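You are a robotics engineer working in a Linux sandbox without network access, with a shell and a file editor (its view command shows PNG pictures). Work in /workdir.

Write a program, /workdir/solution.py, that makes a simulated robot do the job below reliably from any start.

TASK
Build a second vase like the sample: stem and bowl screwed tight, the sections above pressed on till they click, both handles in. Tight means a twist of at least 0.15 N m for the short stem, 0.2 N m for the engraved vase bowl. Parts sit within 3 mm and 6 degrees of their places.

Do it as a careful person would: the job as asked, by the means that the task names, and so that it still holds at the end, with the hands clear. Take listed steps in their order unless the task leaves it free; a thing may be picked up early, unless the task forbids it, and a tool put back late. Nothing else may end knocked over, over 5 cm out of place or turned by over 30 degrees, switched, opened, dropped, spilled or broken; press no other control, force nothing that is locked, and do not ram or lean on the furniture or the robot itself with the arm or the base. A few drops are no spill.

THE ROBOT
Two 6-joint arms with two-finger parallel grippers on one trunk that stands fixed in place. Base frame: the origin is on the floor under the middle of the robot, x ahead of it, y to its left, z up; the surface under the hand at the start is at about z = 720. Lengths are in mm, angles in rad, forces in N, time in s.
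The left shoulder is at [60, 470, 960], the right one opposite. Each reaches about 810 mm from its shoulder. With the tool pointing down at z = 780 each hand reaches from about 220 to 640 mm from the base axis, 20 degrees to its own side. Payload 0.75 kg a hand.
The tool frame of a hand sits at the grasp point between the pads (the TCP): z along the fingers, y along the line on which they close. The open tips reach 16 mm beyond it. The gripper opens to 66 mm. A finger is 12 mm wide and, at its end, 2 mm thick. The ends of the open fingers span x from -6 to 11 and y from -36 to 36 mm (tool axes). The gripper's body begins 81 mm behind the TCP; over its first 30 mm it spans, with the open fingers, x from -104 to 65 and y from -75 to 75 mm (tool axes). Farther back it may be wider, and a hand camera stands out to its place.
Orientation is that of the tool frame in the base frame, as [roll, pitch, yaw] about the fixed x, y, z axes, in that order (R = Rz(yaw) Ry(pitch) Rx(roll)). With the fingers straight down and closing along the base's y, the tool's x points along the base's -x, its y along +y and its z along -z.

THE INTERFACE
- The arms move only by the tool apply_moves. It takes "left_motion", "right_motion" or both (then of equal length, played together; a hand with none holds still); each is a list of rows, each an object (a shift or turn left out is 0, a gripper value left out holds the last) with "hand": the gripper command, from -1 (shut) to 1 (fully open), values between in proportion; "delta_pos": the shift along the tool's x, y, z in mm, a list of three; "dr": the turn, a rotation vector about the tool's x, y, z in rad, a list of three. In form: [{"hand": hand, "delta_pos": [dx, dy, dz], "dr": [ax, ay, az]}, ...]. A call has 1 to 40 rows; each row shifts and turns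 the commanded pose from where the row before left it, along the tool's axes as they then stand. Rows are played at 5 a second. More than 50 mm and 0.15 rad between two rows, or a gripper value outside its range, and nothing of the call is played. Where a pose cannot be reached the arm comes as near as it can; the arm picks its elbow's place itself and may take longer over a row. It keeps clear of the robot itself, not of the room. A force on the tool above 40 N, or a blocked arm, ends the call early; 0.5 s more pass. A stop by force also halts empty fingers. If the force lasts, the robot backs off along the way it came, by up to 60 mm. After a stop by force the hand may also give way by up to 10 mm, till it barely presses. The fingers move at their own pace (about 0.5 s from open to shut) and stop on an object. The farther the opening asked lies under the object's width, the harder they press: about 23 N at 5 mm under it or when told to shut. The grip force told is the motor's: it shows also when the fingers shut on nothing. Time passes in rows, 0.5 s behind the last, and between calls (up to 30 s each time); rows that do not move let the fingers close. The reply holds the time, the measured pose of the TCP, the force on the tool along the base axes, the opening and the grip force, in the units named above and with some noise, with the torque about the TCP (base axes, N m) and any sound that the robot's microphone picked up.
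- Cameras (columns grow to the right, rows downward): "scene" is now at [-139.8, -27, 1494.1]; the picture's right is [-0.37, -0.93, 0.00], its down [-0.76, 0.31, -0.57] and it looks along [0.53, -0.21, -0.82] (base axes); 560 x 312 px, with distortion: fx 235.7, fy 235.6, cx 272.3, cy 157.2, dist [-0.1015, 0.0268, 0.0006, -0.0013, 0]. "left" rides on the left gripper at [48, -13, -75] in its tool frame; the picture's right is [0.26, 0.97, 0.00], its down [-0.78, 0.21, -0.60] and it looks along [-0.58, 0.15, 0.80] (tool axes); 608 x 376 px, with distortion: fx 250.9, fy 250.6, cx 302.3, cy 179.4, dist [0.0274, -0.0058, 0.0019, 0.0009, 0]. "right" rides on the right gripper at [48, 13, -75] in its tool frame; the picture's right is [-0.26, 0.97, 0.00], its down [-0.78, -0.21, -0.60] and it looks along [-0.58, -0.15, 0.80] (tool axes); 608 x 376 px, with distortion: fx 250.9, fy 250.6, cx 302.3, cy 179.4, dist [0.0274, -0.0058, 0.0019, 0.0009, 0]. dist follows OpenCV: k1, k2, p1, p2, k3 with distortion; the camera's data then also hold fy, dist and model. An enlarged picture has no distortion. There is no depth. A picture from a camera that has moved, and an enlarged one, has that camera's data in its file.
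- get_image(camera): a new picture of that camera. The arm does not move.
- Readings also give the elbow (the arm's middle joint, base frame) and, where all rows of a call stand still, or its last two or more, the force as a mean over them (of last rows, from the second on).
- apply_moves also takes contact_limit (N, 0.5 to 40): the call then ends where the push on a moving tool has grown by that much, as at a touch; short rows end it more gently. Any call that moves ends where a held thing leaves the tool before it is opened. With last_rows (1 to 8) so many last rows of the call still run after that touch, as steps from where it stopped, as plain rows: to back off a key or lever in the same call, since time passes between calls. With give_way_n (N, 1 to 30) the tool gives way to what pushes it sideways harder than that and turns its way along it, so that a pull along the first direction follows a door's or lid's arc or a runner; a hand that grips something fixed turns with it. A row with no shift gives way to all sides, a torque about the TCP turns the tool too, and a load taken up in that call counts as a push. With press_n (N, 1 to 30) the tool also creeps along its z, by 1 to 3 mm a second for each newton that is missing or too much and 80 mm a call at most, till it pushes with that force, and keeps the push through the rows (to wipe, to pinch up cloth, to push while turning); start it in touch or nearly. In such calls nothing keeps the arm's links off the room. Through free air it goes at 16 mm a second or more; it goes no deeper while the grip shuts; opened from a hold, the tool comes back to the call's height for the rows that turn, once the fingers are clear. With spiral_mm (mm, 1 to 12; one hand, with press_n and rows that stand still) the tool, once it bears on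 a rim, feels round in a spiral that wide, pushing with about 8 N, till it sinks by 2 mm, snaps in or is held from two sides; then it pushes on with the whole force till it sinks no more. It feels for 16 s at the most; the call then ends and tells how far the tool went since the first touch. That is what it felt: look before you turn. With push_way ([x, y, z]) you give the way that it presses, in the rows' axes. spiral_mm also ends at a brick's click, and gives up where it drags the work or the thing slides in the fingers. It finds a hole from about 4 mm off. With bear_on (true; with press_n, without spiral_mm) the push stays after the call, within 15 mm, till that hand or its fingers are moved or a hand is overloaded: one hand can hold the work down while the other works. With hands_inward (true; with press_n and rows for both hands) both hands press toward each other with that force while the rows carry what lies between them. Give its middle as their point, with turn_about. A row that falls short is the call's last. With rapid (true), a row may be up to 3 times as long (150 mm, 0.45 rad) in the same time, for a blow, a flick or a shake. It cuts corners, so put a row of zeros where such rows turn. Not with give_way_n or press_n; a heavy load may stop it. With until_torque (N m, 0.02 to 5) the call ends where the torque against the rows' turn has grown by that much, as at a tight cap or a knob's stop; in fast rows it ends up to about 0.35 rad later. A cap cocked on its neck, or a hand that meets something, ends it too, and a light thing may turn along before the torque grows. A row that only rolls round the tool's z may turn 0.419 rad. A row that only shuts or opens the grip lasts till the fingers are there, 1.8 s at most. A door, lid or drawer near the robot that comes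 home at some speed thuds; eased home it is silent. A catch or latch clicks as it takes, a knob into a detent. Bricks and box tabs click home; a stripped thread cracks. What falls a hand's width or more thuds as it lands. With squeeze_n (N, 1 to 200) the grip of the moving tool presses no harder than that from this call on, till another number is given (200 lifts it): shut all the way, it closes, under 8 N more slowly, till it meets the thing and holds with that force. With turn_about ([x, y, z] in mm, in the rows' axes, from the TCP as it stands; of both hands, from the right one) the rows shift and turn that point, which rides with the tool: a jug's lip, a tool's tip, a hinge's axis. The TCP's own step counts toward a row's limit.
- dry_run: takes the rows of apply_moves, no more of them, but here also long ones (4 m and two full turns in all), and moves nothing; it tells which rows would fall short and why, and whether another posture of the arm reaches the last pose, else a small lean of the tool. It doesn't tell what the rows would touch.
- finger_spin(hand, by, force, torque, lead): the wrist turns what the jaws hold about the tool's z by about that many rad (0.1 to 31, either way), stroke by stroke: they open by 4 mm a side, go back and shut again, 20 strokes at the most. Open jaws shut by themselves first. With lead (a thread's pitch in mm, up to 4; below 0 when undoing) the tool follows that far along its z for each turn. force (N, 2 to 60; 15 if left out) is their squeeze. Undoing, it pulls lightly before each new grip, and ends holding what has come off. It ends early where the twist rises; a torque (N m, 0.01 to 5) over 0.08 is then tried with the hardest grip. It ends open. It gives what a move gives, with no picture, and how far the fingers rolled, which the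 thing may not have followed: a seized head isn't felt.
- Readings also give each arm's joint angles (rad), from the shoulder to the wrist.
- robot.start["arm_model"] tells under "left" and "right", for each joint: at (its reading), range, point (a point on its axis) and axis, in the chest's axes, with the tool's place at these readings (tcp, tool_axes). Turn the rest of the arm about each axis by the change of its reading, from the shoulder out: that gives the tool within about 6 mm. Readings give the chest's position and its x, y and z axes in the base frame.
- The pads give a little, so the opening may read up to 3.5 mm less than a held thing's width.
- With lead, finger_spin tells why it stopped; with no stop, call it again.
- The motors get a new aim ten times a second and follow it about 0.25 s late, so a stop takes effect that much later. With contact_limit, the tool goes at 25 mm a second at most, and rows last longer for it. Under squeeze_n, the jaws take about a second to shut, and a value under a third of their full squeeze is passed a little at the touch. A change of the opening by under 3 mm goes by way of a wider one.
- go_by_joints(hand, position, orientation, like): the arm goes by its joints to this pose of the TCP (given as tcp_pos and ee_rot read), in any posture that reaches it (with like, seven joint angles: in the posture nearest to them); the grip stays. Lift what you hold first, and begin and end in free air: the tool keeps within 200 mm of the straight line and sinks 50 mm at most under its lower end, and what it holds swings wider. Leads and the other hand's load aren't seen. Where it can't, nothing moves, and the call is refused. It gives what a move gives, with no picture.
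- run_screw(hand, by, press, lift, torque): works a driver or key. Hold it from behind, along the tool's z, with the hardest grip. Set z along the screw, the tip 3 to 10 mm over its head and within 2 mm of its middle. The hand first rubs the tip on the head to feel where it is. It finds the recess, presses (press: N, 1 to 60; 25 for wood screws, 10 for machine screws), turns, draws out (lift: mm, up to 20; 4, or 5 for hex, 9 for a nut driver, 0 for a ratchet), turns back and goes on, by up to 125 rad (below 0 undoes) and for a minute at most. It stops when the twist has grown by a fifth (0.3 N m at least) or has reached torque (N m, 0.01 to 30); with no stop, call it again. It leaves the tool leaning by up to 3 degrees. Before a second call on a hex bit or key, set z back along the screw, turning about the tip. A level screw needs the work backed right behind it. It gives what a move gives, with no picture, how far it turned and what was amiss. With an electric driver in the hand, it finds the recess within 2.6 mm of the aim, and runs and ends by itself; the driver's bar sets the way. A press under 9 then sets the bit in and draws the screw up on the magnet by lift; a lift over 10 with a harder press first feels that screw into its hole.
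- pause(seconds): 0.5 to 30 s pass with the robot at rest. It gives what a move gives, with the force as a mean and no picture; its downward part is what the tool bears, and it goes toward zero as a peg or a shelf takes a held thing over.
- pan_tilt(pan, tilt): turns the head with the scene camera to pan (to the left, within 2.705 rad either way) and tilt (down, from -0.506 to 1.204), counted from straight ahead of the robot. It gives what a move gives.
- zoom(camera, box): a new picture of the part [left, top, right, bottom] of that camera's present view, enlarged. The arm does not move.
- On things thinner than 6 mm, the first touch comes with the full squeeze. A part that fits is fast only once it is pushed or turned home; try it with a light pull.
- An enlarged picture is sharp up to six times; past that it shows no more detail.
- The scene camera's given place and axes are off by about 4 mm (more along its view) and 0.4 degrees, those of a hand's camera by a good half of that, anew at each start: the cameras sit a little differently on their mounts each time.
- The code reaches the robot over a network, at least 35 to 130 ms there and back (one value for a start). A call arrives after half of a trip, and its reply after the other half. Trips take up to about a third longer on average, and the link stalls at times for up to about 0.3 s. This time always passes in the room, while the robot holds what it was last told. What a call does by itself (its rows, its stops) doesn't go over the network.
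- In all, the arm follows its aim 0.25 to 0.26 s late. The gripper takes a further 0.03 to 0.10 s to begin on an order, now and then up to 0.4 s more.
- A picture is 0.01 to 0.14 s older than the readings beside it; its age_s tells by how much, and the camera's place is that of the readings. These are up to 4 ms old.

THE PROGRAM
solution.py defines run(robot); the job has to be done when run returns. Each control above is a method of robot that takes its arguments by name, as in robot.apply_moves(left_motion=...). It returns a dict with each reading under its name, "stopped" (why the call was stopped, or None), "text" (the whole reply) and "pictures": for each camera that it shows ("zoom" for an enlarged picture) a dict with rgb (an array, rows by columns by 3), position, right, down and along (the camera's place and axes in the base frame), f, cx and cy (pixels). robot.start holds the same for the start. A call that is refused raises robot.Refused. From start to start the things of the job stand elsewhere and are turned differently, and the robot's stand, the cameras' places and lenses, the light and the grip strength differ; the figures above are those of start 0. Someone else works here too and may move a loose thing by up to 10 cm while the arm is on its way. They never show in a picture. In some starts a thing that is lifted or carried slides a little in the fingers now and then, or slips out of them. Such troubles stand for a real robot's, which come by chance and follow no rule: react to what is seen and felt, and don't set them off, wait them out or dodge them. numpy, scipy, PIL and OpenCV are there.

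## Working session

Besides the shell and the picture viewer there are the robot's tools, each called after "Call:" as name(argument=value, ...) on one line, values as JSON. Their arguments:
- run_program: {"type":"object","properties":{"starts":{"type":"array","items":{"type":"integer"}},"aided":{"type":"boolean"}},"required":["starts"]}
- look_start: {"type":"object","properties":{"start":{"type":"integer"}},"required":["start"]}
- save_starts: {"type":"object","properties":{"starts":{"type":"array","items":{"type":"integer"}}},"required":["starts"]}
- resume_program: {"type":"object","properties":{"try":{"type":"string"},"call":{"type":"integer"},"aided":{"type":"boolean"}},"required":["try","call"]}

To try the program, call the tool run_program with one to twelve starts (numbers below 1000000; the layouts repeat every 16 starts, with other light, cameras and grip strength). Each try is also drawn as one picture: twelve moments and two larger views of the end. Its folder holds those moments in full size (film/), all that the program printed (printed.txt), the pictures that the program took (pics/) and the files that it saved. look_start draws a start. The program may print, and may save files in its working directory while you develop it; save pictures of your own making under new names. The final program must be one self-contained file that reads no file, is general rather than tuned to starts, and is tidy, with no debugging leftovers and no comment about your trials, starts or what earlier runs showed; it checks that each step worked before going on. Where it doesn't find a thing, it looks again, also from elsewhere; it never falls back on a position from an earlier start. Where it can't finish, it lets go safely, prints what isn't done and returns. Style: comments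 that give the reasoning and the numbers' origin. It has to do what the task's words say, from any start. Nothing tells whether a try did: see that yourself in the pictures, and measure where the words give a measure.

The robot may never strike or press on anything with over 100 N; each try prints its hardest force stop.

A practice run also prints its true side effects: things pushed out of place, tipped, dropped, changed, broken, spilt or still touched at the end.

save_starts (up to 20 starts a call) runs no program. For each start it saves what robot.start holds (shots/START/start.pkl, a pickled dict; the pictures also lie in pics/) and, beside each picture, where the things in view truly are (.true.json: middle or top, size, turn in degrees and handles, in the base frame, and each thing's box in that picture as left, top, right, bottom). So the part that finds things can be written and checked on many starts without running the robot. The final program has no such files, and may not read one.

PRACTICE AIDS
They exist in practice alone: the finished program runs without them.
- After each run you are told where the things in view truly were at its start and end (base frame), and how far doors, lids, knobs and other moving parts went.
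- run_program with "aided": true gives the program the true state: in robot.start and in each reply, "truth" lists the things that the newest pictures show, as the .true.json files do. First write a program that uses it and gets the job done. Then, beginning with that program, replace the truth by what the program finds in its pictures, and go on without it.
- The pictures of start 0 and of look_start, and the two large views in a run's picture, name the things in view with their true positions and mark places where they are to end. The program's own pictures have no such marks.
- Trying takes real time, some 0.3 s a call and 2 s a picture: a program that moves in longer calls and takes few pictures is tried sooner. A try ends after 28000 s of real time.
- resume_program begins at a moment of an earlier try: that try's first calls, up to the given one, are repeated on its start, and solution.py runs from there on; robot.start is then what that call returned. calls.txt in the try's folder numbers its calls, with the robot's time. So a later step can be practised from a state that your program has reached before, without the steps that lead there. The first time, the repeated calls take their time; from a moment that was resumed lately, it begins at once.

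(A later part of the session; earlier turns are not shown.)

```bash
cd /workdir; cat src/d_vision.py
```

```text
# ---------------------------------------------------------------- pictures

class View:
    """A picture and its camera. The pose has x to the right, y down and z along the view."""

    def __init__(self, picture, pose=None, table=(128, 128, 128)):
        axes = np.transpose([picture['right'], picture['down'], picture['along']])
        self.told = frame(picture['position'], Rotation.from_matrix(axes).as_matrix())
        self.pose = self.told if pose is None else pose
        self.focal = vec(picture['f'], picture.get('fy', picture['f']))
        self.middle = vec(picture['cx'], picture['cy'])
        self.dist = picture.get('dist')
        self.grey = float(np.mean(table))       # the grey table, as this camera shows it, sets the white balance
        self.rgb = np.float32(picture['rgb']) * np.float32(self.grey / np.array(table))
        self.size = vec(*self.rgb.shape[1::-1])

    @property
    def eye(self):
        return self.pose[:3, 3]

    def depth(self, P):
        return (np.asarray(P) - self.eye) @ self.pose[:3, 2]

    def project(self, P):
        local = (np.asarray(P) - self.eye) @ self.pose[:3, :3]
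        xy = local[..., :2] / np.maximum(local[..., 2:], 1.0)
        if self.dist is not None:
            k1, k2, p1, p2, k3 = self.dist
            x, y = xy[..., 0], xy[..., 1]
            r2 = np.minimum(x * x + y * y, 2.5)
            gain = 1 + r2 * (k1 + r2 * (k2 + r2 * k3))
            xy = np.stack([x * gain + 2 * p1 * x * y + p2 * (r2 + 2 * x * x),
                           y * gain + p1 * (r2 + 2 * y * y) + 2 * p2 * x * y], -1)
        return xy * self.focal + self.middle

    def shows(self, P, border=0.0):
        uv = self.project(P)
        return (self.depth(P) > 15) & (uv > border).all(-1) & (uv < self.size - 1 - border).all(-1)

    def scale(self, P):
        """Pixels per millimetre at P."""
        return self.focal[0] / max(float(self.depth(P)), 20.0)

    def sample(self, image, uv):
        uv = np.float32(uv)
        return cv2.remap(image, uv[..., 0], uv[..., 1], cv2.INTER_LINEAR, borderMode=cv2.BORDER_REPLICATE)


def likeness(rgb, colour, grey):
    """How much white-balanced colours look like a material, from 0 to 1. `grey` is the table's brightness."""
    r, g, b = rgb[..., 0], rgb[..., 1], rgb[..., 2]
    light = (r + g + b) / 3
    yellow, red = (g - b) / (light + 12), (r - g) / (light + 12)
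    if colour == 'brass':
        return np.clip((yellow - 0.06) / 0.14, 0, 1) * np.clip((0.42 - red) / 0.2, 0, 1)
    if colour == 'copper':
        return np.clip((red - 0.15) / 0.2, 0, 1)
    if colour == 'wood':
        return np.clip((red - 0.06) / 0.1, 0, 1) * np.clip((0.6 - red) / 0.15, 0, 1)
    return np.clip((0.62 - light / grey) / 0.3, 0, 1) * np.clip((0.25 - np.maximum(yellow, red)) / 0.12, 0, 1)


class Body:
    """A shape at a pose. Bodies with the same mover are fitted as one rigid piece."""

    def __init__(self, shape, pose, mover=None, drawn=True):
        self.shape, self.pose, self.mover, self.drawn = shape, pose, mover, drawn


def spread(shift, turn):
    """The covariance of independent shifts (mm) and turns (rad)."""
    return np.diag(np.maximum(np.r_[np.broadcast_to(shift, 3), np.broadcast_to(turn, 3)], 1e-5) ** 2.0)


class Mover:
    """Six unknowns of a fit: a shift of `centre` and a turn about it, with their covariance beforehand."""

    def __init__(self, centre, cov):
        self.centre, self.cov, self.weight = np.array(centre, float), cov, np.linalg.inv(cov)
        self.x = np.zeros(6)

    @property
    def motion(self):
        return twist(self.x, self.centre)


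def moved(pose, mover):
    return pose if mover is None else mover.motion @ pose


def hidden(P, eye, bodies):
    """Which of the points P some body hides from the eye."""
    result = np.zeros(len(P), bool)
    for body in bodies:
        back = inverse(moved(body.pose, body.mover))
        start, end = apply(back, P), apply(back, eye)
        ray, length = unit(end - start), np.linalg.norm(end - start, axis=1)
        for solid in body.shape.solids:
            along = np.sum((solid.centre - start) * ray, axis=1)
            half = solid.bound ** 2 - np.sum((solid.centre - start) ** 2, axis=1) + along ** 2
            near, far = np.maximum(along - np.sqrt(np.abs(half)), 0.3), np.minimum(along + np.sqrt(np.abs(half)), length)
            i = np.flatnonzero((half > 0) & (far > near) & ~result)
            if len(i):
                t = near[i, None] + (far - near)[i, None] * np.linspace(0, 1, 40) ** 1.3
                result[i] = solid.inside(start[i, None] + ray[i, None] * t[..., None]).any(1)
    return result


class Outline:
    """The visible contour points of a body in a view, with their normals in the picture."""

    def __init__(self, view, body, bodies, pixels=6.0):
        pose = moved(body.pose, body.mover)
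        self.scale = view.scale(pose[:3, 3])
        self.spacing = max(pixels / self.scale, 1.0)
        eye = apply(inverse(pose), view.eye)
        P, along, out, rim = merged([s.contour(eye, self.spacing) for s in body.shape.solids])
        P, along, out = apply(pose, P), along @ pose[:3, :3].T, out @ pose[:3, :3].T
        keep = view.shows(P, 3) & (np.linalg.norm(np.cross(along, unit(view.eye - P)), axis=1) > 0.2)
        keep[keep] = ~hidden(P[keep] + 0.45 * out[keep], view.eye, bodies)
        self.P, along, out, self.rim = P[keep], along[keep], out[keep], rim[keep]
        self.uv = view.project(self.P)
        self.tangent = unit(view.project(self.P + 0.1 * along) - self.uv)
        normal = self.tangent[:, ::-1] * [1, -1]
        flip = np.sum(normal * (view.project(self.P + 0.1 * out) - self.uv), axis=1) < 0
        self.normal = np.where(flip[:, None], -normal, normal)
        # Where the outline runs across the body itself, its colour tells nothing.
        free = np.flatnonzero(self.rim)
        beyond = self.P[free] + out[free] + 150 * unit(self.P[free] + out[free] - view.eye)
        self.rim[free] = ~hidden(beyond, view.eye, [b for b in bodies if b.shape.colour == body.shape.colour])
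        self.body = body

    def edges(self, view, reach, grey):
        """For each point the offsets (pixels along the normal) and weights of the best edges within reach."""
        step = max(reach / 14, 0.5)
        wide = max(step, 0.8)
        image = cv2.GaussianBlur(view.rgb, (0, 0), 0.7 * wide)
        lag = int(round(wide / step))
        offsets = np.arange(-17 - lag, 18 + lag) * step
        line = self.uv[:, None] + self.normal[:, None] * offsets[:, None]
        rgb = np.mean([view.sample(image, line + self.tangent[:, None] * t) for t in (-2, 0, 2)], axis=0)
        change = rgb[:, 2 * lag:] - rgb[:, :-2 * lag]
        light = change.mean(-1)
        strength = np.sqrt(light ** 2 + 2 * np.sum((change - light[..., None]) ** 2, -1))
        offsets, rgb = offsets[lag:-lag], rgb[:, lag:-lag]
        a, b, c = strength[:, 2:-4], strength[:, 3:-3], strength[:, 4:-2]
        place = offsets[3:-3] + step * np.clip(0.5 * (a - c) / np.minimum(a - 2 * b + c, -1e-6), -0.5, 0.5)
        contrast = (b / (rgb[:, 3:-3].mean(-1) + 25)) ** 2
        weight = np.where((b >= a) & (b > c), contrast / (contrast + 0.08 ** 2), 0)
        like = likeness(rgb, self.body.shape.colour, grey)
        inner, outer = like[:, :-6], like[:, 6:]
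        weight *= np.where(self.rim[:, None], 0.15 + 0.25 * inner + 0.6 * np.clip(inner - outer, 0, 1), 0.4)
        best = np.argsort(-weight, axis=1)[:, :5]
        return np.take_along_axis(place, best, 1), np.take_along_axis(weight, best, 1)

    def slopes(self, view, mover):
        """How far each point moves along its normal, in pixels, per unknown of the mover."""
        gradient = np.stack([np.sum((view.project(self.P + d) - self.uv) * self.normal, 1) for d in 0.1 * np.eye(3)], 1) / 0.1
        return np.c_[gradient, np.cross(self.P - mover.centre - mover.x[:3], gradient)]


def fit(views, bodies, reaches=(3.0, 1.5, 0.8)):
    """Moves the movers of bodies and cameras till the bodies' contours lie on the pictures' edges.

    views: (view, mover or None). reaches: how far (mm) edges are sought in each round.
    Returns, for each drawn body, its number of contour points and the share of them that found an edge.
    """
    movers = list(dict.fromkeys(m for m in [b.mover for b in bodies] + [m for _, m in views] if m is not None))
    slot = {m: slice(6 * i, 6 * i + 6) for i, m in enumerate(movers)}
    prior = np.zeros((6 * len(movers),) * 2)
    for m in movers:
        prior[slot[m], slot[m]] = m.weight
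    poses = [view.pose for view, _ in views]
    for reach in reaches:
        terms = []
        for (view, camera), pose in zip(views, poses):
            view.pose = moved(pose, camera)
            for k, body in enumerate(bodies):
                outline = Outline(view, body, bodies) if body.drawn else None
                if outline is None or len(outline.P) == 0:
                    continue
                pixels = max(reach * outline.scale, 2.5)
                J = np.zeros((len(outline.P), len(prior)))
                for mover, sign in ((body.mover, 1), (camera, -1)):
                    if mover is not None:
                        J[:, slot[mover]] += sign * outline.slopes(view, mover)
                ones = np.ones(len(J))
                # The shapes are good to about 0.12 mm; points closer than 3 mm err together.
                terms.append((J, *outline.edges(view, pixels, view.grey), ones * pixels,
                              ones * math.hypot(0.35, 0.12 * outline.scale), ones * min(outline.spacing / 3, 1), ones * k))
        if not terms:
            return [(0, 0.0)] * len(bodies)
        J, place, weight, pixels, noise, share, owner = merged(terms)
        before = np.concatenate([m.x for m in movers])
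        step = np.zeros(len(prior))
        for narrowing in (0.6, 0.45, 0.35, 0.25, 0.2, 0.15, 0.15):
            sigma = np.maximum(pixels * narrowing, 1.3 * noise)
            pull = weight * np.exp(-0.5 * ((place - (J @ step)[:, None]) / sigma[:, None]) ** 2)
            total = pull.sum(1)
            trust = share * total / (total + 0.1) / np.maximum(0.5 * sigma, noise) ** 2
            aim = (pull * place).sum(1) / np.maximum(total, 1e-9)
            normal = J.T @ (J * trust[:, None]) + prior
            step = np.linalg.solve(normal, J.T @ (trust * aim) - prior @ before)
        cov = np.linalg.inv(normal)
        for m in movers:
            m.x = np.r_[m.x[:3] + step[slot[m]][:3], rotvec(rot(step[slot[m]][3:]) @ rot(m.x[3:]))]
            m.cov = cov[slot[m], slot[m]]
    for (view, camera), pose in zip(views, poses):
        view.pose = moved(pose, camera)
    found = (weight * (np.abs(place - (J @ step)[:, None]) < 2 * noise[:, None] + 0.3)).max(1) > 0.12
    return [(int((owner == k).sum()), float(found[owner == k].mean()) if (owner == k).any() else 0.0)
            for k in range(len(bodies))]


def correlate(image, offsets, weights):
    """For each pixel, the weighted sum of the image at the given offsets from it."""
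    offsets = np.rint(offsets).astype(int)
    low, high = np.minimum(offsets.min(0), 0), np.maximum(offsets.max(0), 0)
    kernel = np.zeros((high - low + 1)[::-1], np.float32)
    np.add.at(kernel, tuple((offsets - low).T[::-1]), weights)
    return cv2.filter2D(image, -1, kernel, anchor=tuple(map(int, -low)), borderType=cv2.BORDER_CONSTANT)


def best_shift(view, bodies, scene, reach):
    """The shift in the picture, up to `reach` pixels, that best puts the bodies' colours inside their outlines."""
    shrink = min(1.0, 24 / reach)
    small = cv2.resize(view.rgb, None, fx=shrink, fy=shrink, interpolation=cv2.INTER_AREA)
    steps = np.arange(-int(reach * shrink), int(reach * shrink) + 1)
    shifts = np.stack(np.meshgrid(steps, steps), -1).reshape(-1, 2)
    score, count = np.zeros(len(shifts)), 0
    for body in bodies:
        outline = Outline(view, body, scene, 3 / shrink)
        uv, normal = (outline.uv[outline.rim] + 0.5) * shrink - 0.5, outline.normal[outline.rim]
        if len(uv):
            like = cv2.GaussianBlur(likeness(small, body.shape.colour, view.grey), (0, 0), 0.8)
            inner, outer = (view.sample(like, shifts[:, None] + uv + side * normal) for side in (-1.6, 1.6))
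            score += np.sum(np.maximum(inner - outer, -0.2) + 0.15 * inner, axis=1)
            count += len(uv)
    score = score / max(count, 1) - 0.05 * np.sum(shifts ** 2, axis=1) / (reach * shrink) ** 2
    return shifts[score.argmax()] / shrink, score.max()
```

```bash
cd /workdir; cat src/e_arm.py src/f_cell.py
```

```text
# ---------------------------------------------------------------- arms

JOINTS = [0, 1, 3, 4, 5, 6]     # the third of the seven readings is no joint
OPEN = 66.0
# A joint comes to rest at its command + SAG - PLAY after rising and at + SAG + PLAY after
# falling (rad; friction and gravity, measured with steps in free air). Every move refines both.
SAG = 0.001 * vec(0, 18, 9, -0.5, 0.5, 0)
PLAY = 0.001 * vec(5.5, 12.5, 7.5, 2.5, 2.5, 5.5)
SCATTER = 0.001 * vec(1.3, 1.5, 2.2, 2.5, 3.5, 3.0)     # of that rest, from move to move
STIFFNESS = 1000 * vec(43, 265, 227, 10, 37, 10.4)     # N mm per rad that a joint is held off its command
# Balls (centre in the tool frame, radius) that cover the hand: rail, housing, camera, wrist.
HAND_BALLS = np.array([(0, y, -106, 33) for y in (-52, -18, 18, 52)] + [
    (-78, 0, -108, 35), (-42, 0, -122, 25), (51, 0, -79, 25), (0, 0, -152, 35), (0, 0, -200, 42)], float)
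# The same for one finger, with y counted outward from its pad.
FINGER_BALLS = np.array([(3.5, 2, 10, 7), (2, 5, -2, 10), (1, 9, -16, 14), (3, 14, -34, 21), (4, 17, -58, 26)], float)


class Chain:
    """The kinematics of one arm, from the robot's own model."""

    def __init__(self, start, hand):
        model = start['arm_model'][hand]
        chest = frame(start['chest position'], Rotation.from_matrix(np.transpose(start['chest axes'])).as_matrix())
        self.at, self.range = np.array(model['at'])[JOINTS], np.array(model['range'])[JOINTS]
        self.points = apply(chest, np.array(model['point'])[JOINTS])
        self.axes = unit(np.array(model['axis'])[JOINTS] @ chest[:3, :3].T)
        self.tool = chest @ frame(model['tcp'], Rotation.from_matrix(np.transpose(model['tool_axes'])).as_matrix())
        self.shoulder = self.points[1]
        self.upper, self.fore = norm(self.points[2] - self.points[1]), norm(self.points[4] - self.points[2])
        self.wrist = norm(self.tool[:3, 3] - self.points[4])

    def links(self, q):
        """The tool's pose and each joint's point and axis, for one posture or a stack of them."""
        q = np.asarray(q)
        turns = Rotation.from_rotvec(((q - self.at)[..., None] * self.axes).reshape(-1, 3)).as_matrix().reshape(*q.shape, 3, 3)
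        R, t = np.broadcast_to(np.eye(3), q.shape[:-1] + (3, 3)), np.zeros(q.shape[:-1] + (3,))
        points, axes = np.empty(q.shape + (3,)), np.empty(q.shape + (3,))
        for i in range(6):
            points[..., i, :], axes[..., i, :] = R @ self.points[i] + t, R @ self.axes[i]
            R = R @ turns[..., i, :, :]
            t = points[..., i, :] - R @ self.points[i]
        T = np.zeros(q.shape[:-1] + (4, 4))
        T[..., :3, :3], T[..., :3, 3], T[..., 3, 3] = R, t, 1
        return T @ self.tool, points, axes

    def pose(self, q):
        return self.links(q)[0]

    def jacobian(self, q, point=None):
        T, points, axes = self.links(q)
        return T, np.vstack([np.cross(axes, (T[:3, 3] if point is None else point) - points).T, axes.T])

    def solve(self, T, q):
        q = np.array(q, float)
        for _ in range(30):
            now, J = self.jacobian(q)
            error = difference(T, now)
            if norm(error[:3]) < 0.01 and norm(error[3:]) < 5e-5:
                return q
            step = np.linalg.lstsq(J, error, rcond=None)[0]
            q += step * min(1.0, 0.5 / np.abs(step).max())
        return None

    def guess(self, T):
        """An elbow-up posture near the pose T, or None beyond the arm's length."""
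        wrist = T[:3, 3] - self.wrist * T[:3, 2] - self.shoulder
        if norm(wrist) > self.upper + self.fore - 2:
            return None
        half = math.acos(norm(wrist) / (self.upper + self.fore))
        slope = math.atan2(math.hypot(wrist[0], wrist[1]), wrist[2])
        crank = 0.197       # the elbow sits 60 mm ahead of the 300 mm upper arm
        pitch = math.atan2(T[:2, 2] @ unit(wrist[:2]), T[2, 2]) % (2 * math.pi)
        q = vec(heading(wrist) * self.axes[0][2], slope - half - crank, 2 * half + crank, 0, pitch - slope - half, 0)
        across = self.pose(q)[:3, :3].T @ T[:3, 0]
        q[5] = heading(across) * np.sign(self.axes[5] @ self.tool[:3, 2])
        return q


class Arm:
    """One arm: its calibration, and moves that allow for its soft, sticky joints."""

    def __init__(self, cell, hand):
        self.cell, self.hand = cell, hand
        start = cell.robot.start
        self.chain = Chain(start, hand)
        self.offsets, self.base = np.zeros(6), np.zeros(3)      # true = read + offsets, then shifted by base
        self.sightings = []
        self.friction = np.c_[SAG, PLAY]
        self.doubt = np.array([np.diag([sag, 0.2 * play]) ** 2 for sag, play in zip(0.001 + 0.25 * np.abs(SAG), PLAY)])
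        self.held = None                # the Body in the fingers, its pose in the tool frame
        self.take(start)
        self.aim, self.command = self.q.copy(), self.chain.pose(self.q)
        self.mount = self.first_mount = inverse(self.command) @ View(start['pictures'][hand]).told

    def take(self, reply):
        def value(name):
            return reply[f'{self.hand}_{name}']
        read = frame(value('tcp_pos'), Rotation.from_euler('xyz', value('ee_rot')).as_matrix())
        # Joints are read in steps of 0.1 degree, the TCP to 0.1 mm: together they tell more than either.
        q = np.array(value('joint angles'))[JOINTS]
        T, J = self.chain.jacobian(q)
        weight = vec(0.15, 0.15, 0.15, 0.002, 0.002, 0.002) ** -2.0
        self.q = q + np.linalg.solve(J.T @ (J * weight[:, None]) + np.eye(6) / 0.0006 ** 2, J.T @ (weight * difference(read, T)))
        self.gap, self.force, self.torque = value('finger_gap'), np.array(value('wrist_force')), np.array(value('ft_torque'))

    # -- where the tool truly is

    def tool_at(self, q):
        return frame(self.base) @ self.chain.pose(np.asarray(q) + self.offsets)

    @property
    def tool(self):
        return self.tool_at(self.q)

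    def posture(self, T, near=None):
        """The joint readings that put the tool truly at T; None if out of reach or near a singular posture."""
        T = frame(-self.base) @ T
        q = self.chain.guess(T) if near is None else near + self.offsets
        q = None if q is None else self.chain.solve(T, q)
        if q is None:
            return None
        q = q - self.offsets
        within = (q > self.chain.range[:, 0] + 0.06).all() and (q < self.chain.range[:, 1] - 0.06).all()
        return q if within and q[2] > 0.36 and q[4] > 0.25 and abs(q[3]) < 1.5 else None

    def learn(self, camera, cov):
        """Adds a sighting of the hand camera's true pose; refits joint offsets, base and mount to all sightings."""
        self.sightings.append((self.q.copy(), camera, cov + np.diag([0.7] * 3 + [0.002] * 3) ** 2))
        prior = np.diag(vec(0.02, 0.02, 0.03, 0.06, 0.06, 0.08, 6, 6, 4, 0.5, 0.5, 0.4, 0.003, 0.003, 0.003) ** -2.0)
        x = np.r_[self.offsets, self.base, difference(self.mount, self.first_mount)]
        for _ in range(4):
            normal, right = prior.copy(), -prior @ x
            for q, seen, spread in self.sightings:
                tool = self.chain.pose(q + x[:6])
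                expected = tool @ twist(x[9:], self.first_mount[:3, 3]) @ self.first_mount
                J = np.c_[self.chain.jacobian(q + x[:6], expected[:3, 3])[1], np.eye(6)[:, :3], np.kron(np.eye(2), tool[:3, :3])]
                error = difference(seen, shifted(expected, x[6:9]))
                weight = np.linalg.inv(spread)
                weight /= max(1.0, error @ weight @ error / 20) if len(self.sightings) > 2 else 1.0
                normal += J.T @ weight @ J
                right += J.T @ weight @ error
            x = x + np.linalg.solve(normal, right)
        self.offsets, self.base = x[:6], x[6:9]
        self.mount = twist(x[9:], self.first_mount[:3, 3]) @ self.first_mount

    # -- keeping clear

    def balls(self, q, gap=None):
        """Centres (..., n, 3) and radii of balls that cover the hand, what it holds and the forearm."""
        gap = self.gap if gap is None else gap
        balls = [(FINGER_BALLS + [0, gap / 2, 0, 0]) * [1, side, 1, 1] for side in (1, -1)] + [HAND_BALLS]
        if self.held is not None:
            balls.append(np.c_[apply(self.held.pose, self.held.shape.balls[:, :3]), self.held.shape.balls[:, 3]])
        balls = np.vstack(balls)
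        T, points, _ = self.chain.links(np.asarray(q) + self.offsets)
        centres = balls[:, :3] @ np.swapaxes(T[..., :3, :3], -1, -2) + T[..., None, :3, 3]
        share = vec(0.2, 0.36, 0.55, 0.78, 1.0)[:, None]
        forearm = points[..., 4:5, :] * (1 - share) + points[..., 2:3, :] * share
        return np.concatenate([centres, forearm], -2) + self.base, np.r_[balls[:, 3], 52, 50, 35, 35, 50]

    def clearance(self, q, posts, gap=None, table=True):
        """The least distance to the posts (x, y, radius, top), the table and the other arm."""
        centres, radii = self.balls(q, gap)
        posts = np.reshape(posts, (-1, 4))
        side = np.linalg.norm(centres[..., None, :2] - posts[:, :2], axis=-1) - posts[:, 2]
        above = centres[..., None, 2] - posts[:, 3]
        room = np.hypot(np.maximum(side, 0), np.maximum(above, 0)) + np.minimum(np.maximum(side, above), 0)
        room = room.min(-1, initial=1e3)
        if table:
            room = np.minimum(room, centres[..., 2] - TABLE)
        others, sizes = self.other.balls(self.other.q)
        apart = (np.linalg.norm(centres[..., None, :] - others, axis=-1) - sizes).min(-1) - 15
        return (np.minimum(room, apart) - radii).min(-1)

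    @property
    def other(self):
        return self.cell.arms['left' if self.hand == 'right' else 'right']

    def between(self, a, b, step=12.0):
        """Postures from a (left out) to b, straight in the joints and about `step` mm apart."""
        sweep = np.abs(b - a) @ vec(550, 550, 450, 200, 200, 110)
        count = int(0.7 * sweep / step) + 1
        return a + (b - a) * (np.arange(1, count + 1) / count)[:, None]

    def route(self, goal, posts):
        """Postures that lead to the goal, well clear of everything; None if there is no way."""
        ends = self.clearance(np.array([self.q, goal]), posts)

        def free(a, b, margin):
            path = self.between(a, b, 20.0)
            # Near its two ends a route may be as close to things as those ends are.
            away = [np.abs(path - end) @ vec(550, 550, 450, 200, 200, 110) for end in (self.q, goal)]
            need = np.minimum(margin, np.minimum(ends[0] - 2 + 0.12 * away[0], ends[1] - 2 + 0.12 * away[1]))
            return (self.clearance(path, posts) > need).all()

        random = np.random.default_rng(0)
        for margin in (35.0, 22.0):
            if free(self.q, goal, margin):
                return [goal]
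            vias = []
            for _ in range(260):
                # Vias lie round the direct way, mostly raised or drawn in toward the shoulder.
                via = self.q + (goal - self.q) * np.clip(random.uniform(-0.3, 1.3) + random.normal(0, 0.3, 6), 0, 1)
                via += random.uniform(0, 1) * (vec(0, -0.5, 0.3, 0, 0.1, 0) + random.normal(0, 1, 6) * vec(0.2, 0.3, 0.4, 0, 0.3, 0.3))
                if (via > self.chain.range[:, 0] + 0.1).all() and (via < self.chain.range[:, 1] - 0.1).all() \
                        and via[4] > 0.3 and 0.4 < via[2] < 2.6 and self.tool_at(via)[2, 2] < -0.6:
                    vias.append(via)
            vias.sort(key=lambda v: norm(v - self.q) + norm(v - goal))
            first, last = [], []
            for via in vias:
                if self.clearance(via, posts) < margin:
                    continue
                leaves, arrives = free(self.q, via, margin), free(via, goal, margin)
                if leaves and arrives:
                    return [via, goal]
                if leaves or arrives:
                    (first if leaves else last).append(via)
            for a, b in sorted(((a, b) for a in first[:14] for b in last[:14]), key=lambda pair: norm(pair[0] - pair[1])):
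                if free(a, b, margin):
                    return [a, b, goal]
        return None

    # -- moving

    def play(self, poses, opening=None, **options):
        """Plays commanded poses as rows. The robot rounds rows to 0.1 mm and 0.01 degree, so they are rounded here."""
        rows = []
        for k, T in enumerate(poses):
            D = inverse(self.command) @ T
            shift, turn = D[:3, 3].round(1), np.radians(np.degrees(rotvec(D[:3, :3])).round(2))
            self.command = self.command @ frame(shift, rot(turn))
            rows.append({'delta_pos': shift.tolist(), 'dr': turn.tolist()})
            if (len(poses) - 1 - k) % 4 == 0:
                aim = self.chain.solve(self.command, self.aim)
                self.aim = self.aim if aim is None else aim
        if opening is not None:
            rows[0]['hand'] = float(np.clip(2 * opening / OPEN - 1, -1, 1))
        for i in range(0, len(rows), 40):
            reply = self.cell.call('apply_moves', **{self.hand + '_motion': rows[i:i + 40]}, **options)
            if reply['stopped']:
                break
        return reply

    def shift(self, by, step=2.0, rest=0, **options):
        """Shifts the command without turning it: such rows scatter by 0.3 mm, rows that turn by 1 mm."""
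        count = int(norm(by) / step) + 1
        return self.play([shifted(self.command, np.array(by) * min(k / count, 1)) for k in range(1, count + rest + 1)], **options)

    def send(self, aims, **options):
        """Plays commanded postures, split where a row would be too long."""
        poses = [self.command]
        for before, aim in zip([self.aim] + list(aims), aims):
            D = inverse(poses[-1]) @ self.chain.pose(aim)
            count = int(max(norm(D[:3, 3]) / 42, norm(rotvec(D[:3, :3])) / 0.135)) + 1
            poses += list(self.chain.pose(before + (aim - before) * (np.arange(1, count + 1) / count)[:, None]))
        return self.play(poses[1:], **options)

    def follow(self, path, **options):
        """Takes the joints along a path of readings; each command leads its joint by the friction."""
        path = np.vstack([self.q, path])
        sag, play = self.friction.T
        slack, aims, run = np.clip(self.q - self.aim, sag - play, sag + play), [], np.zeros(6)
        for before, q in zip(path, path[1:]):
            way = np.sign(q - before) * (np.abs(q - before) > 1e-4)
            run = np.where(way * run < 0, 0, run) + way * np.abs(q - before)
            wanted = np.where(way != 0, sag - way * play, slack)
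            if np.abs(wanted - slack).max() > 0.008:    # take up the play first, so that all joints start together
                aims.append(before - wanted)
            slack = wanted
            aims.append(q - slack)
        reply = self.send(aims + aims[-1:], **options)
        if not reply['stopped']:
            self.note_friction(run, norm((path[-1] - path[0])[1:3]))
        return reply

    def note_friction(self, run, distance):
        """A Kalman step for sag and play of each joint that has just run one way."""
        self.doubt[:, 0, 0] += (0.6 * SAG * distance) ** 2 + 0.0004 ** 2
        for joint in np.flatnonzero(np.abs(run) > 0.005):
            row, doubt = vec(1, -np.sign(run[joint])), self.doubt[joint]
            gain = doubt @ row / (row @ doubt @ row + SCATTER[joint] ** 2)
            surprise = self.q[joint] - self.aim[joint] - row @ self.friction[joint]
            self.friction[joint] += gain * np.clip(surprise, -0.012, 0.012)
            self.doubt[joint] -= np.outer(gain, row @ doubt)

    def resync(self):
        """Sets the command anew where the arm stands, after a call that moved it by itself."""
        T = self.chain.pose(self.q - self.friction[:, 0])
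        position, angles = T[:3, 3].round(1), Rotation.from_matrix(T[:3, :3]).as_euler('xyz').round(3)
        self.cell.call('go_by_joints', hand=self.hand, position=position.tolist(), orientation=angles.tolist(),
                       like=np.insert(self.q, 2, 0).tolist())
        self.command = frame(position, Rotation.from_euler('xyz', angles).as_matrix())
        self.aim = self.chain.solve(self.command, self.q)

    def travel(self, goal, posts, **options):
        """Goes round the posts to a posture."""
        route = self.route(goal, posts)
        if route is None:
            return None
        path = [self.q]
        for via in route:
            leg = self.between(path[-1], via, 22.0 if self.held is not None else 34.0)
            ease = np.linspace(0, 1, len(leg) + 3)[1:]
            path += list(path[-1] + (via - path[-1]) * (0.5 * ease + 0.5 * np.sin(ease * math.pi / 2) ** 2)[:, None])
        return self.follow(path[1:], **options)

    def line(self, T, step):
        """Postures along the straight way to the pose T; None if one is out of reach."""
        start = self.tool
        way = difference(T, start)
        count = int(max(norm(way[:3]), 150 * norm(way[3:])) / step) + 1
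        path = [self.q]
        for k in range(1, count + 1):
            path.append(self.posture(twist(way * k / count, start[:3, 3]) @ start, path[-1]))
            if path[-1] is None:
                return None
        return path[1:]

    def glide(self, T, step=10.0, **options):
        path = self.line(T, step)
        return None if path is None else self.follow(path, **options)

    def settle(self, T, point=(0, 0, 0), within=0.4):
        """Brings a point of the tool (tool frame) to its place at the pose T, ready to go on straight down.

        The joints come in from the side on which they will go on, so that no play is left to take up.
        """
        q = self.posture(T, self.q)
        if q is None:
            return False
        J = self.chain.jacobian(q + self.offsets)[1]
        way = np.sign(np.linalg.solve(J, vec(0, 0, -1, 0, 0, 0))[:3]) * [0, 1, 1] + [1, 0, 0]
        lead = way * vec(0.005, 0.007, 0.014)
        lead = np.r_[lead, np.linalg.solve(J[3:, 3:], -J[3:, :3] @ lead)]
        for _ in range(4):
            self.follow([q - 1.7 * lead, q - lead])
            for share in (0.55, 0.8, 0.9, 0.9):
                self.shift(share * (apply(T, point) - apply(self.tool, point)), 4.0)
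                error = apply(T, point) - apply(self.tool, point)
                if norm(error[:2]) < within and abs(error[2]) < 1.0:
                    return True
        return norm(error[:2]) < 2 * within

    def grip(self, opening, **options):
        return self.play([self.command] * 4, opening, **options)

    def pushing(self, q, force, point):
        """The command that, with the joints held at q, presses with a force (N, base axes) at a point."""
        J = self.chain.jacobian(q + self.offsets, point - self.base)[1]
        return q - self.friction[:, 0] + J[:3].T @ force / STIFFNESS

    def ramp(self, aim, rows, rest=0, **options):
        return self.send([self.aim + (aim - self.aim) * min(k / rows, 1) for k in range(1, rows + rest + 1)], **options)


# ---------------------------------------------------------------- the cell

class Trouble(Exception):
    """A step that could not be done."""


def facing(P, towards, lean=0.0, turn=0.0):
    """A tool pose whose fingers lean from straight down toward a heading; its camera is behind them."""
    return frame(P, rot(UP * towards) @ rot([0, -lean, 0]) @ DOWN @ rot([0, 0, turn]))


class Cell:
    """The robot with its cameras, and what is known of the things on the table."""

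    def __init__(self, robot):
        self.robot, self.arms, self.heard = robot, {}, ''
        self.lenses = {name: View(picture) for name, picture in robot.start['pictures'].items()}
        self.greys = {}         # the table's colour in each camera
        self.loose = {}         # name: Body, for what stands on the table
        self.fixed = []         # posts (x, y, radius, top) round what is not to be touched
        self.built = []         # names of the sections on the new vase
        self.vase, self.vase_cov = None, None
        for hand in ('left', 'right'):
            self.arms[hand] = Arm(self, hand)
        for arm in self.arms.values():
            arm.resync()

    def call(self, name, **options):
        reply = getattr(self.robot, name)(**options)
        if 'left_tcp_pos' in reply:
            for arm in self.arms.values():
                arm.take(reply)
        self.heard += ''.join(line for line in reply['text'].splitlines() if 'heard' in line)
        return reply

    def look(self, camera, at=None, span=30.0):
        """A picture; with `at`, enlarged so that it reaches about `span` mm above and below that point."""
        lens, arm = self.lenses[camera], self.arms.get(camera)
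        if arm is not None:
            lens.pose = arm.tool @ arm.mount
        if at is None:
            picture = self.call('get_image', camera=camera)['pictures'][camera]
        else:
            half = np.clip(span * lens.scale(at) / lens.size[1], 1 / 12, 1 / 2) * lens.size
            middle = np.clip(lens.project(at), half, lens.size - half)
            corners = [int(round(v)) for v in (*(middle - half), *(middle + half))]
            picture = self.call('zoom', camera=camera, box=corners)['pictures']['zoom']
        if camera not in self.greys:
            self.greys[camera] = np.median(np.float32(picture['rgb'])[:120].reshape(-1, 3), axis=0)
        view = View(picture, None if arm is None else lens.pose, self.greys[camera])
        lens.pose = view.pose
        return view

    # -- what stands where

    def seat(self, count=None):
        """The height at which the section after the first `count` ones rests."""
        return sum(SHAPES[name].seat for name in ORDER[:len(self.built) if count is None else count])

    def sections(self, mover=None):
        return [Body(SHAPES[name], self.vase @ frame([0, 0, self.seat(k)]), mover) for k, name in enumerate(self.built)]

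    def hands(self, drawn=None):
        return [Body(fingers(arm.gap), arm.tool, drawn=arm is drawn) for arm in self.arms.values()]

    def bystanders(self, but=None):
        return [Body(body.shape, body.pose, drawn=False) for name, body in self.loose.items() if name != but]

    def posts(self, but=None):
        bodies = [body for name, body in self.loose.items() if name != but] + (self.sections() if but != 'vase' else [])
        return self.fixed + [(*body.pose[:2, 3], body.shape.radius, body.pose[2, 3] + body.shape.height) for body in bodies]

    def go(self, arm, T, **options):
        q = arm.posture(T)
        return q is not None and arm.travel(q, self.posts(), **options) is not None

    def park(self, arm):
        side = np.sign(arm.chain.shoulder[1])
        self.go(arm, facing([280, 500 * side, 1080], 0.13 * side, 0.1))

    # -- calibration

    def find_mount(self, arm, views):
        """The camera's place on the hand, from where it sees the open fingers."""
        camera, poses = Mover(arm.mount[:3, 3], spread(2.5, 0.003)), [view.pose for view in views]
        for view in views:
            view.pose = arm.first_mount
        fit([(view, camera) for view in views], [Body(fingers(arm.gap), np.eye(4))], (5, 4, 3, 2, 1.5, 1, 0.7))
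        arm.mount = arm.first_mount = views[0].pose
        for view, pose in zip(views, poses):
            view.pose = pose

    def sight(self, arm):
        """Finds the hand camera's true pose from the parts that it sees."""
        view = self.look(arm.hand)
        if not arm.sightings:
            self.find_mount(arm, [view])
        bodies, expected, best = list(self.loose.values()), arm.tool @ arm.mount, None
        scene = bodies + self.hands()
        for roll in np.radians(np.arange(-8, 9, 2) if not arm.sightings else (-2, 0, 2)):
            view.pose = expected @ frame(R=rot([0, 0, roll]))
            shift, score = best_shift(view, bodies, scene, 40 if len(arm.sightings) < 3 else 20)
            if best is None or score > best[0]:
                best = score, view.pose @ frame(R=rot([shift[1] / 280, -shift[0] / 280, 0]))
        view.pose = best[1]
        camera = Mover(view.eye, spread(10, 0.05))
        counts, shares = np.transpose(fit([(view, camera)], scene, (10, 8, 6, 4, 3, 2, 1.5, 1)))
        if counts @ shares > max(0.5 * counts.sum(), 80):
            arm.learn(view.pose, 2 * camera.cov)

    def calibrate(self, arm):
        """Sights the parts from postures that differ in every joint."""
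        places = np.array([body.pose[:3, 3] for body in self.loose.values()])
        random = np.random.default_rng(1)
        for turn, lean in ((0, 0.1), (1.2, 0.0), (-1.2, 0.3), (0, 0.5), (0.6, -0.1), (-0.6, 0.1)):
            best = None
            for _ in range(60):
                P = vec(*(places.mean(0)[:2] + random.normal(0, 110, 2)), random.uniform(850, 940))
                T = facing(P, heading(P - arm.chain.shoulder), lean, turn)
                q = arm.posture(T)
                if q is None or q[2] > 2.4 or arm.clearance(q, self.posts()) < 45:
                    continue
                rays = places - apply(T, arm.mount[:3, 3])
                seen = np.sum((unit(rays) @ T[:3, :3] @ unit(vec(-0.3, 0, 0.95)) > 0.92) / np.linalg.norm(rays, axis=1))
                if best is None or seen > best[0]:
                    best = seen, q
            if best is not None and arm.travel(best[1], self.posts()):
                self.sight(arm)

    # -- watching from the side

    def watch(self, arm, P, across, keep=125.0):
        """Puts the arm's camera where it sees P from the side, if it can along the heading `across`."""
        posts, natural, choices = self.posts() + [(*P[:2], keep, 2000)], heading(P - arm.chain.shoulder), []
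        ray = unit(vec(-0.42, 0.1 * np.sign(arm.chain.shoulder[1]), 0.9))     # passes between the open fingers
        for aside in (0, -0.2, 0.2, -0.4, 0.4):
            for slope in (0.1, 0.25, 0.4, 0.55):
                for far in (240, 270, 300, 340):
                    T = facing([0, 0, 0], natural + aside, math.pi / 2 - slope - 0.44)
                    q = arm.posture(shifted(T, P - apply(T, arm.mount[:3, 3] + far * ray)))
                    if q is not None and q[2] < 2.5 and arm.clearance(q, posts) > 15:
                        choices.append((far / 100 + 2 * slope + 0.5 * abs(aside) + 2 * abs(wrap(natural + aside - across, math.pi)), q))
        return any(arm.travel(q, self.posts()) for _, q in sorted(choices, key=lambda choice: choice[0])[:5])
```

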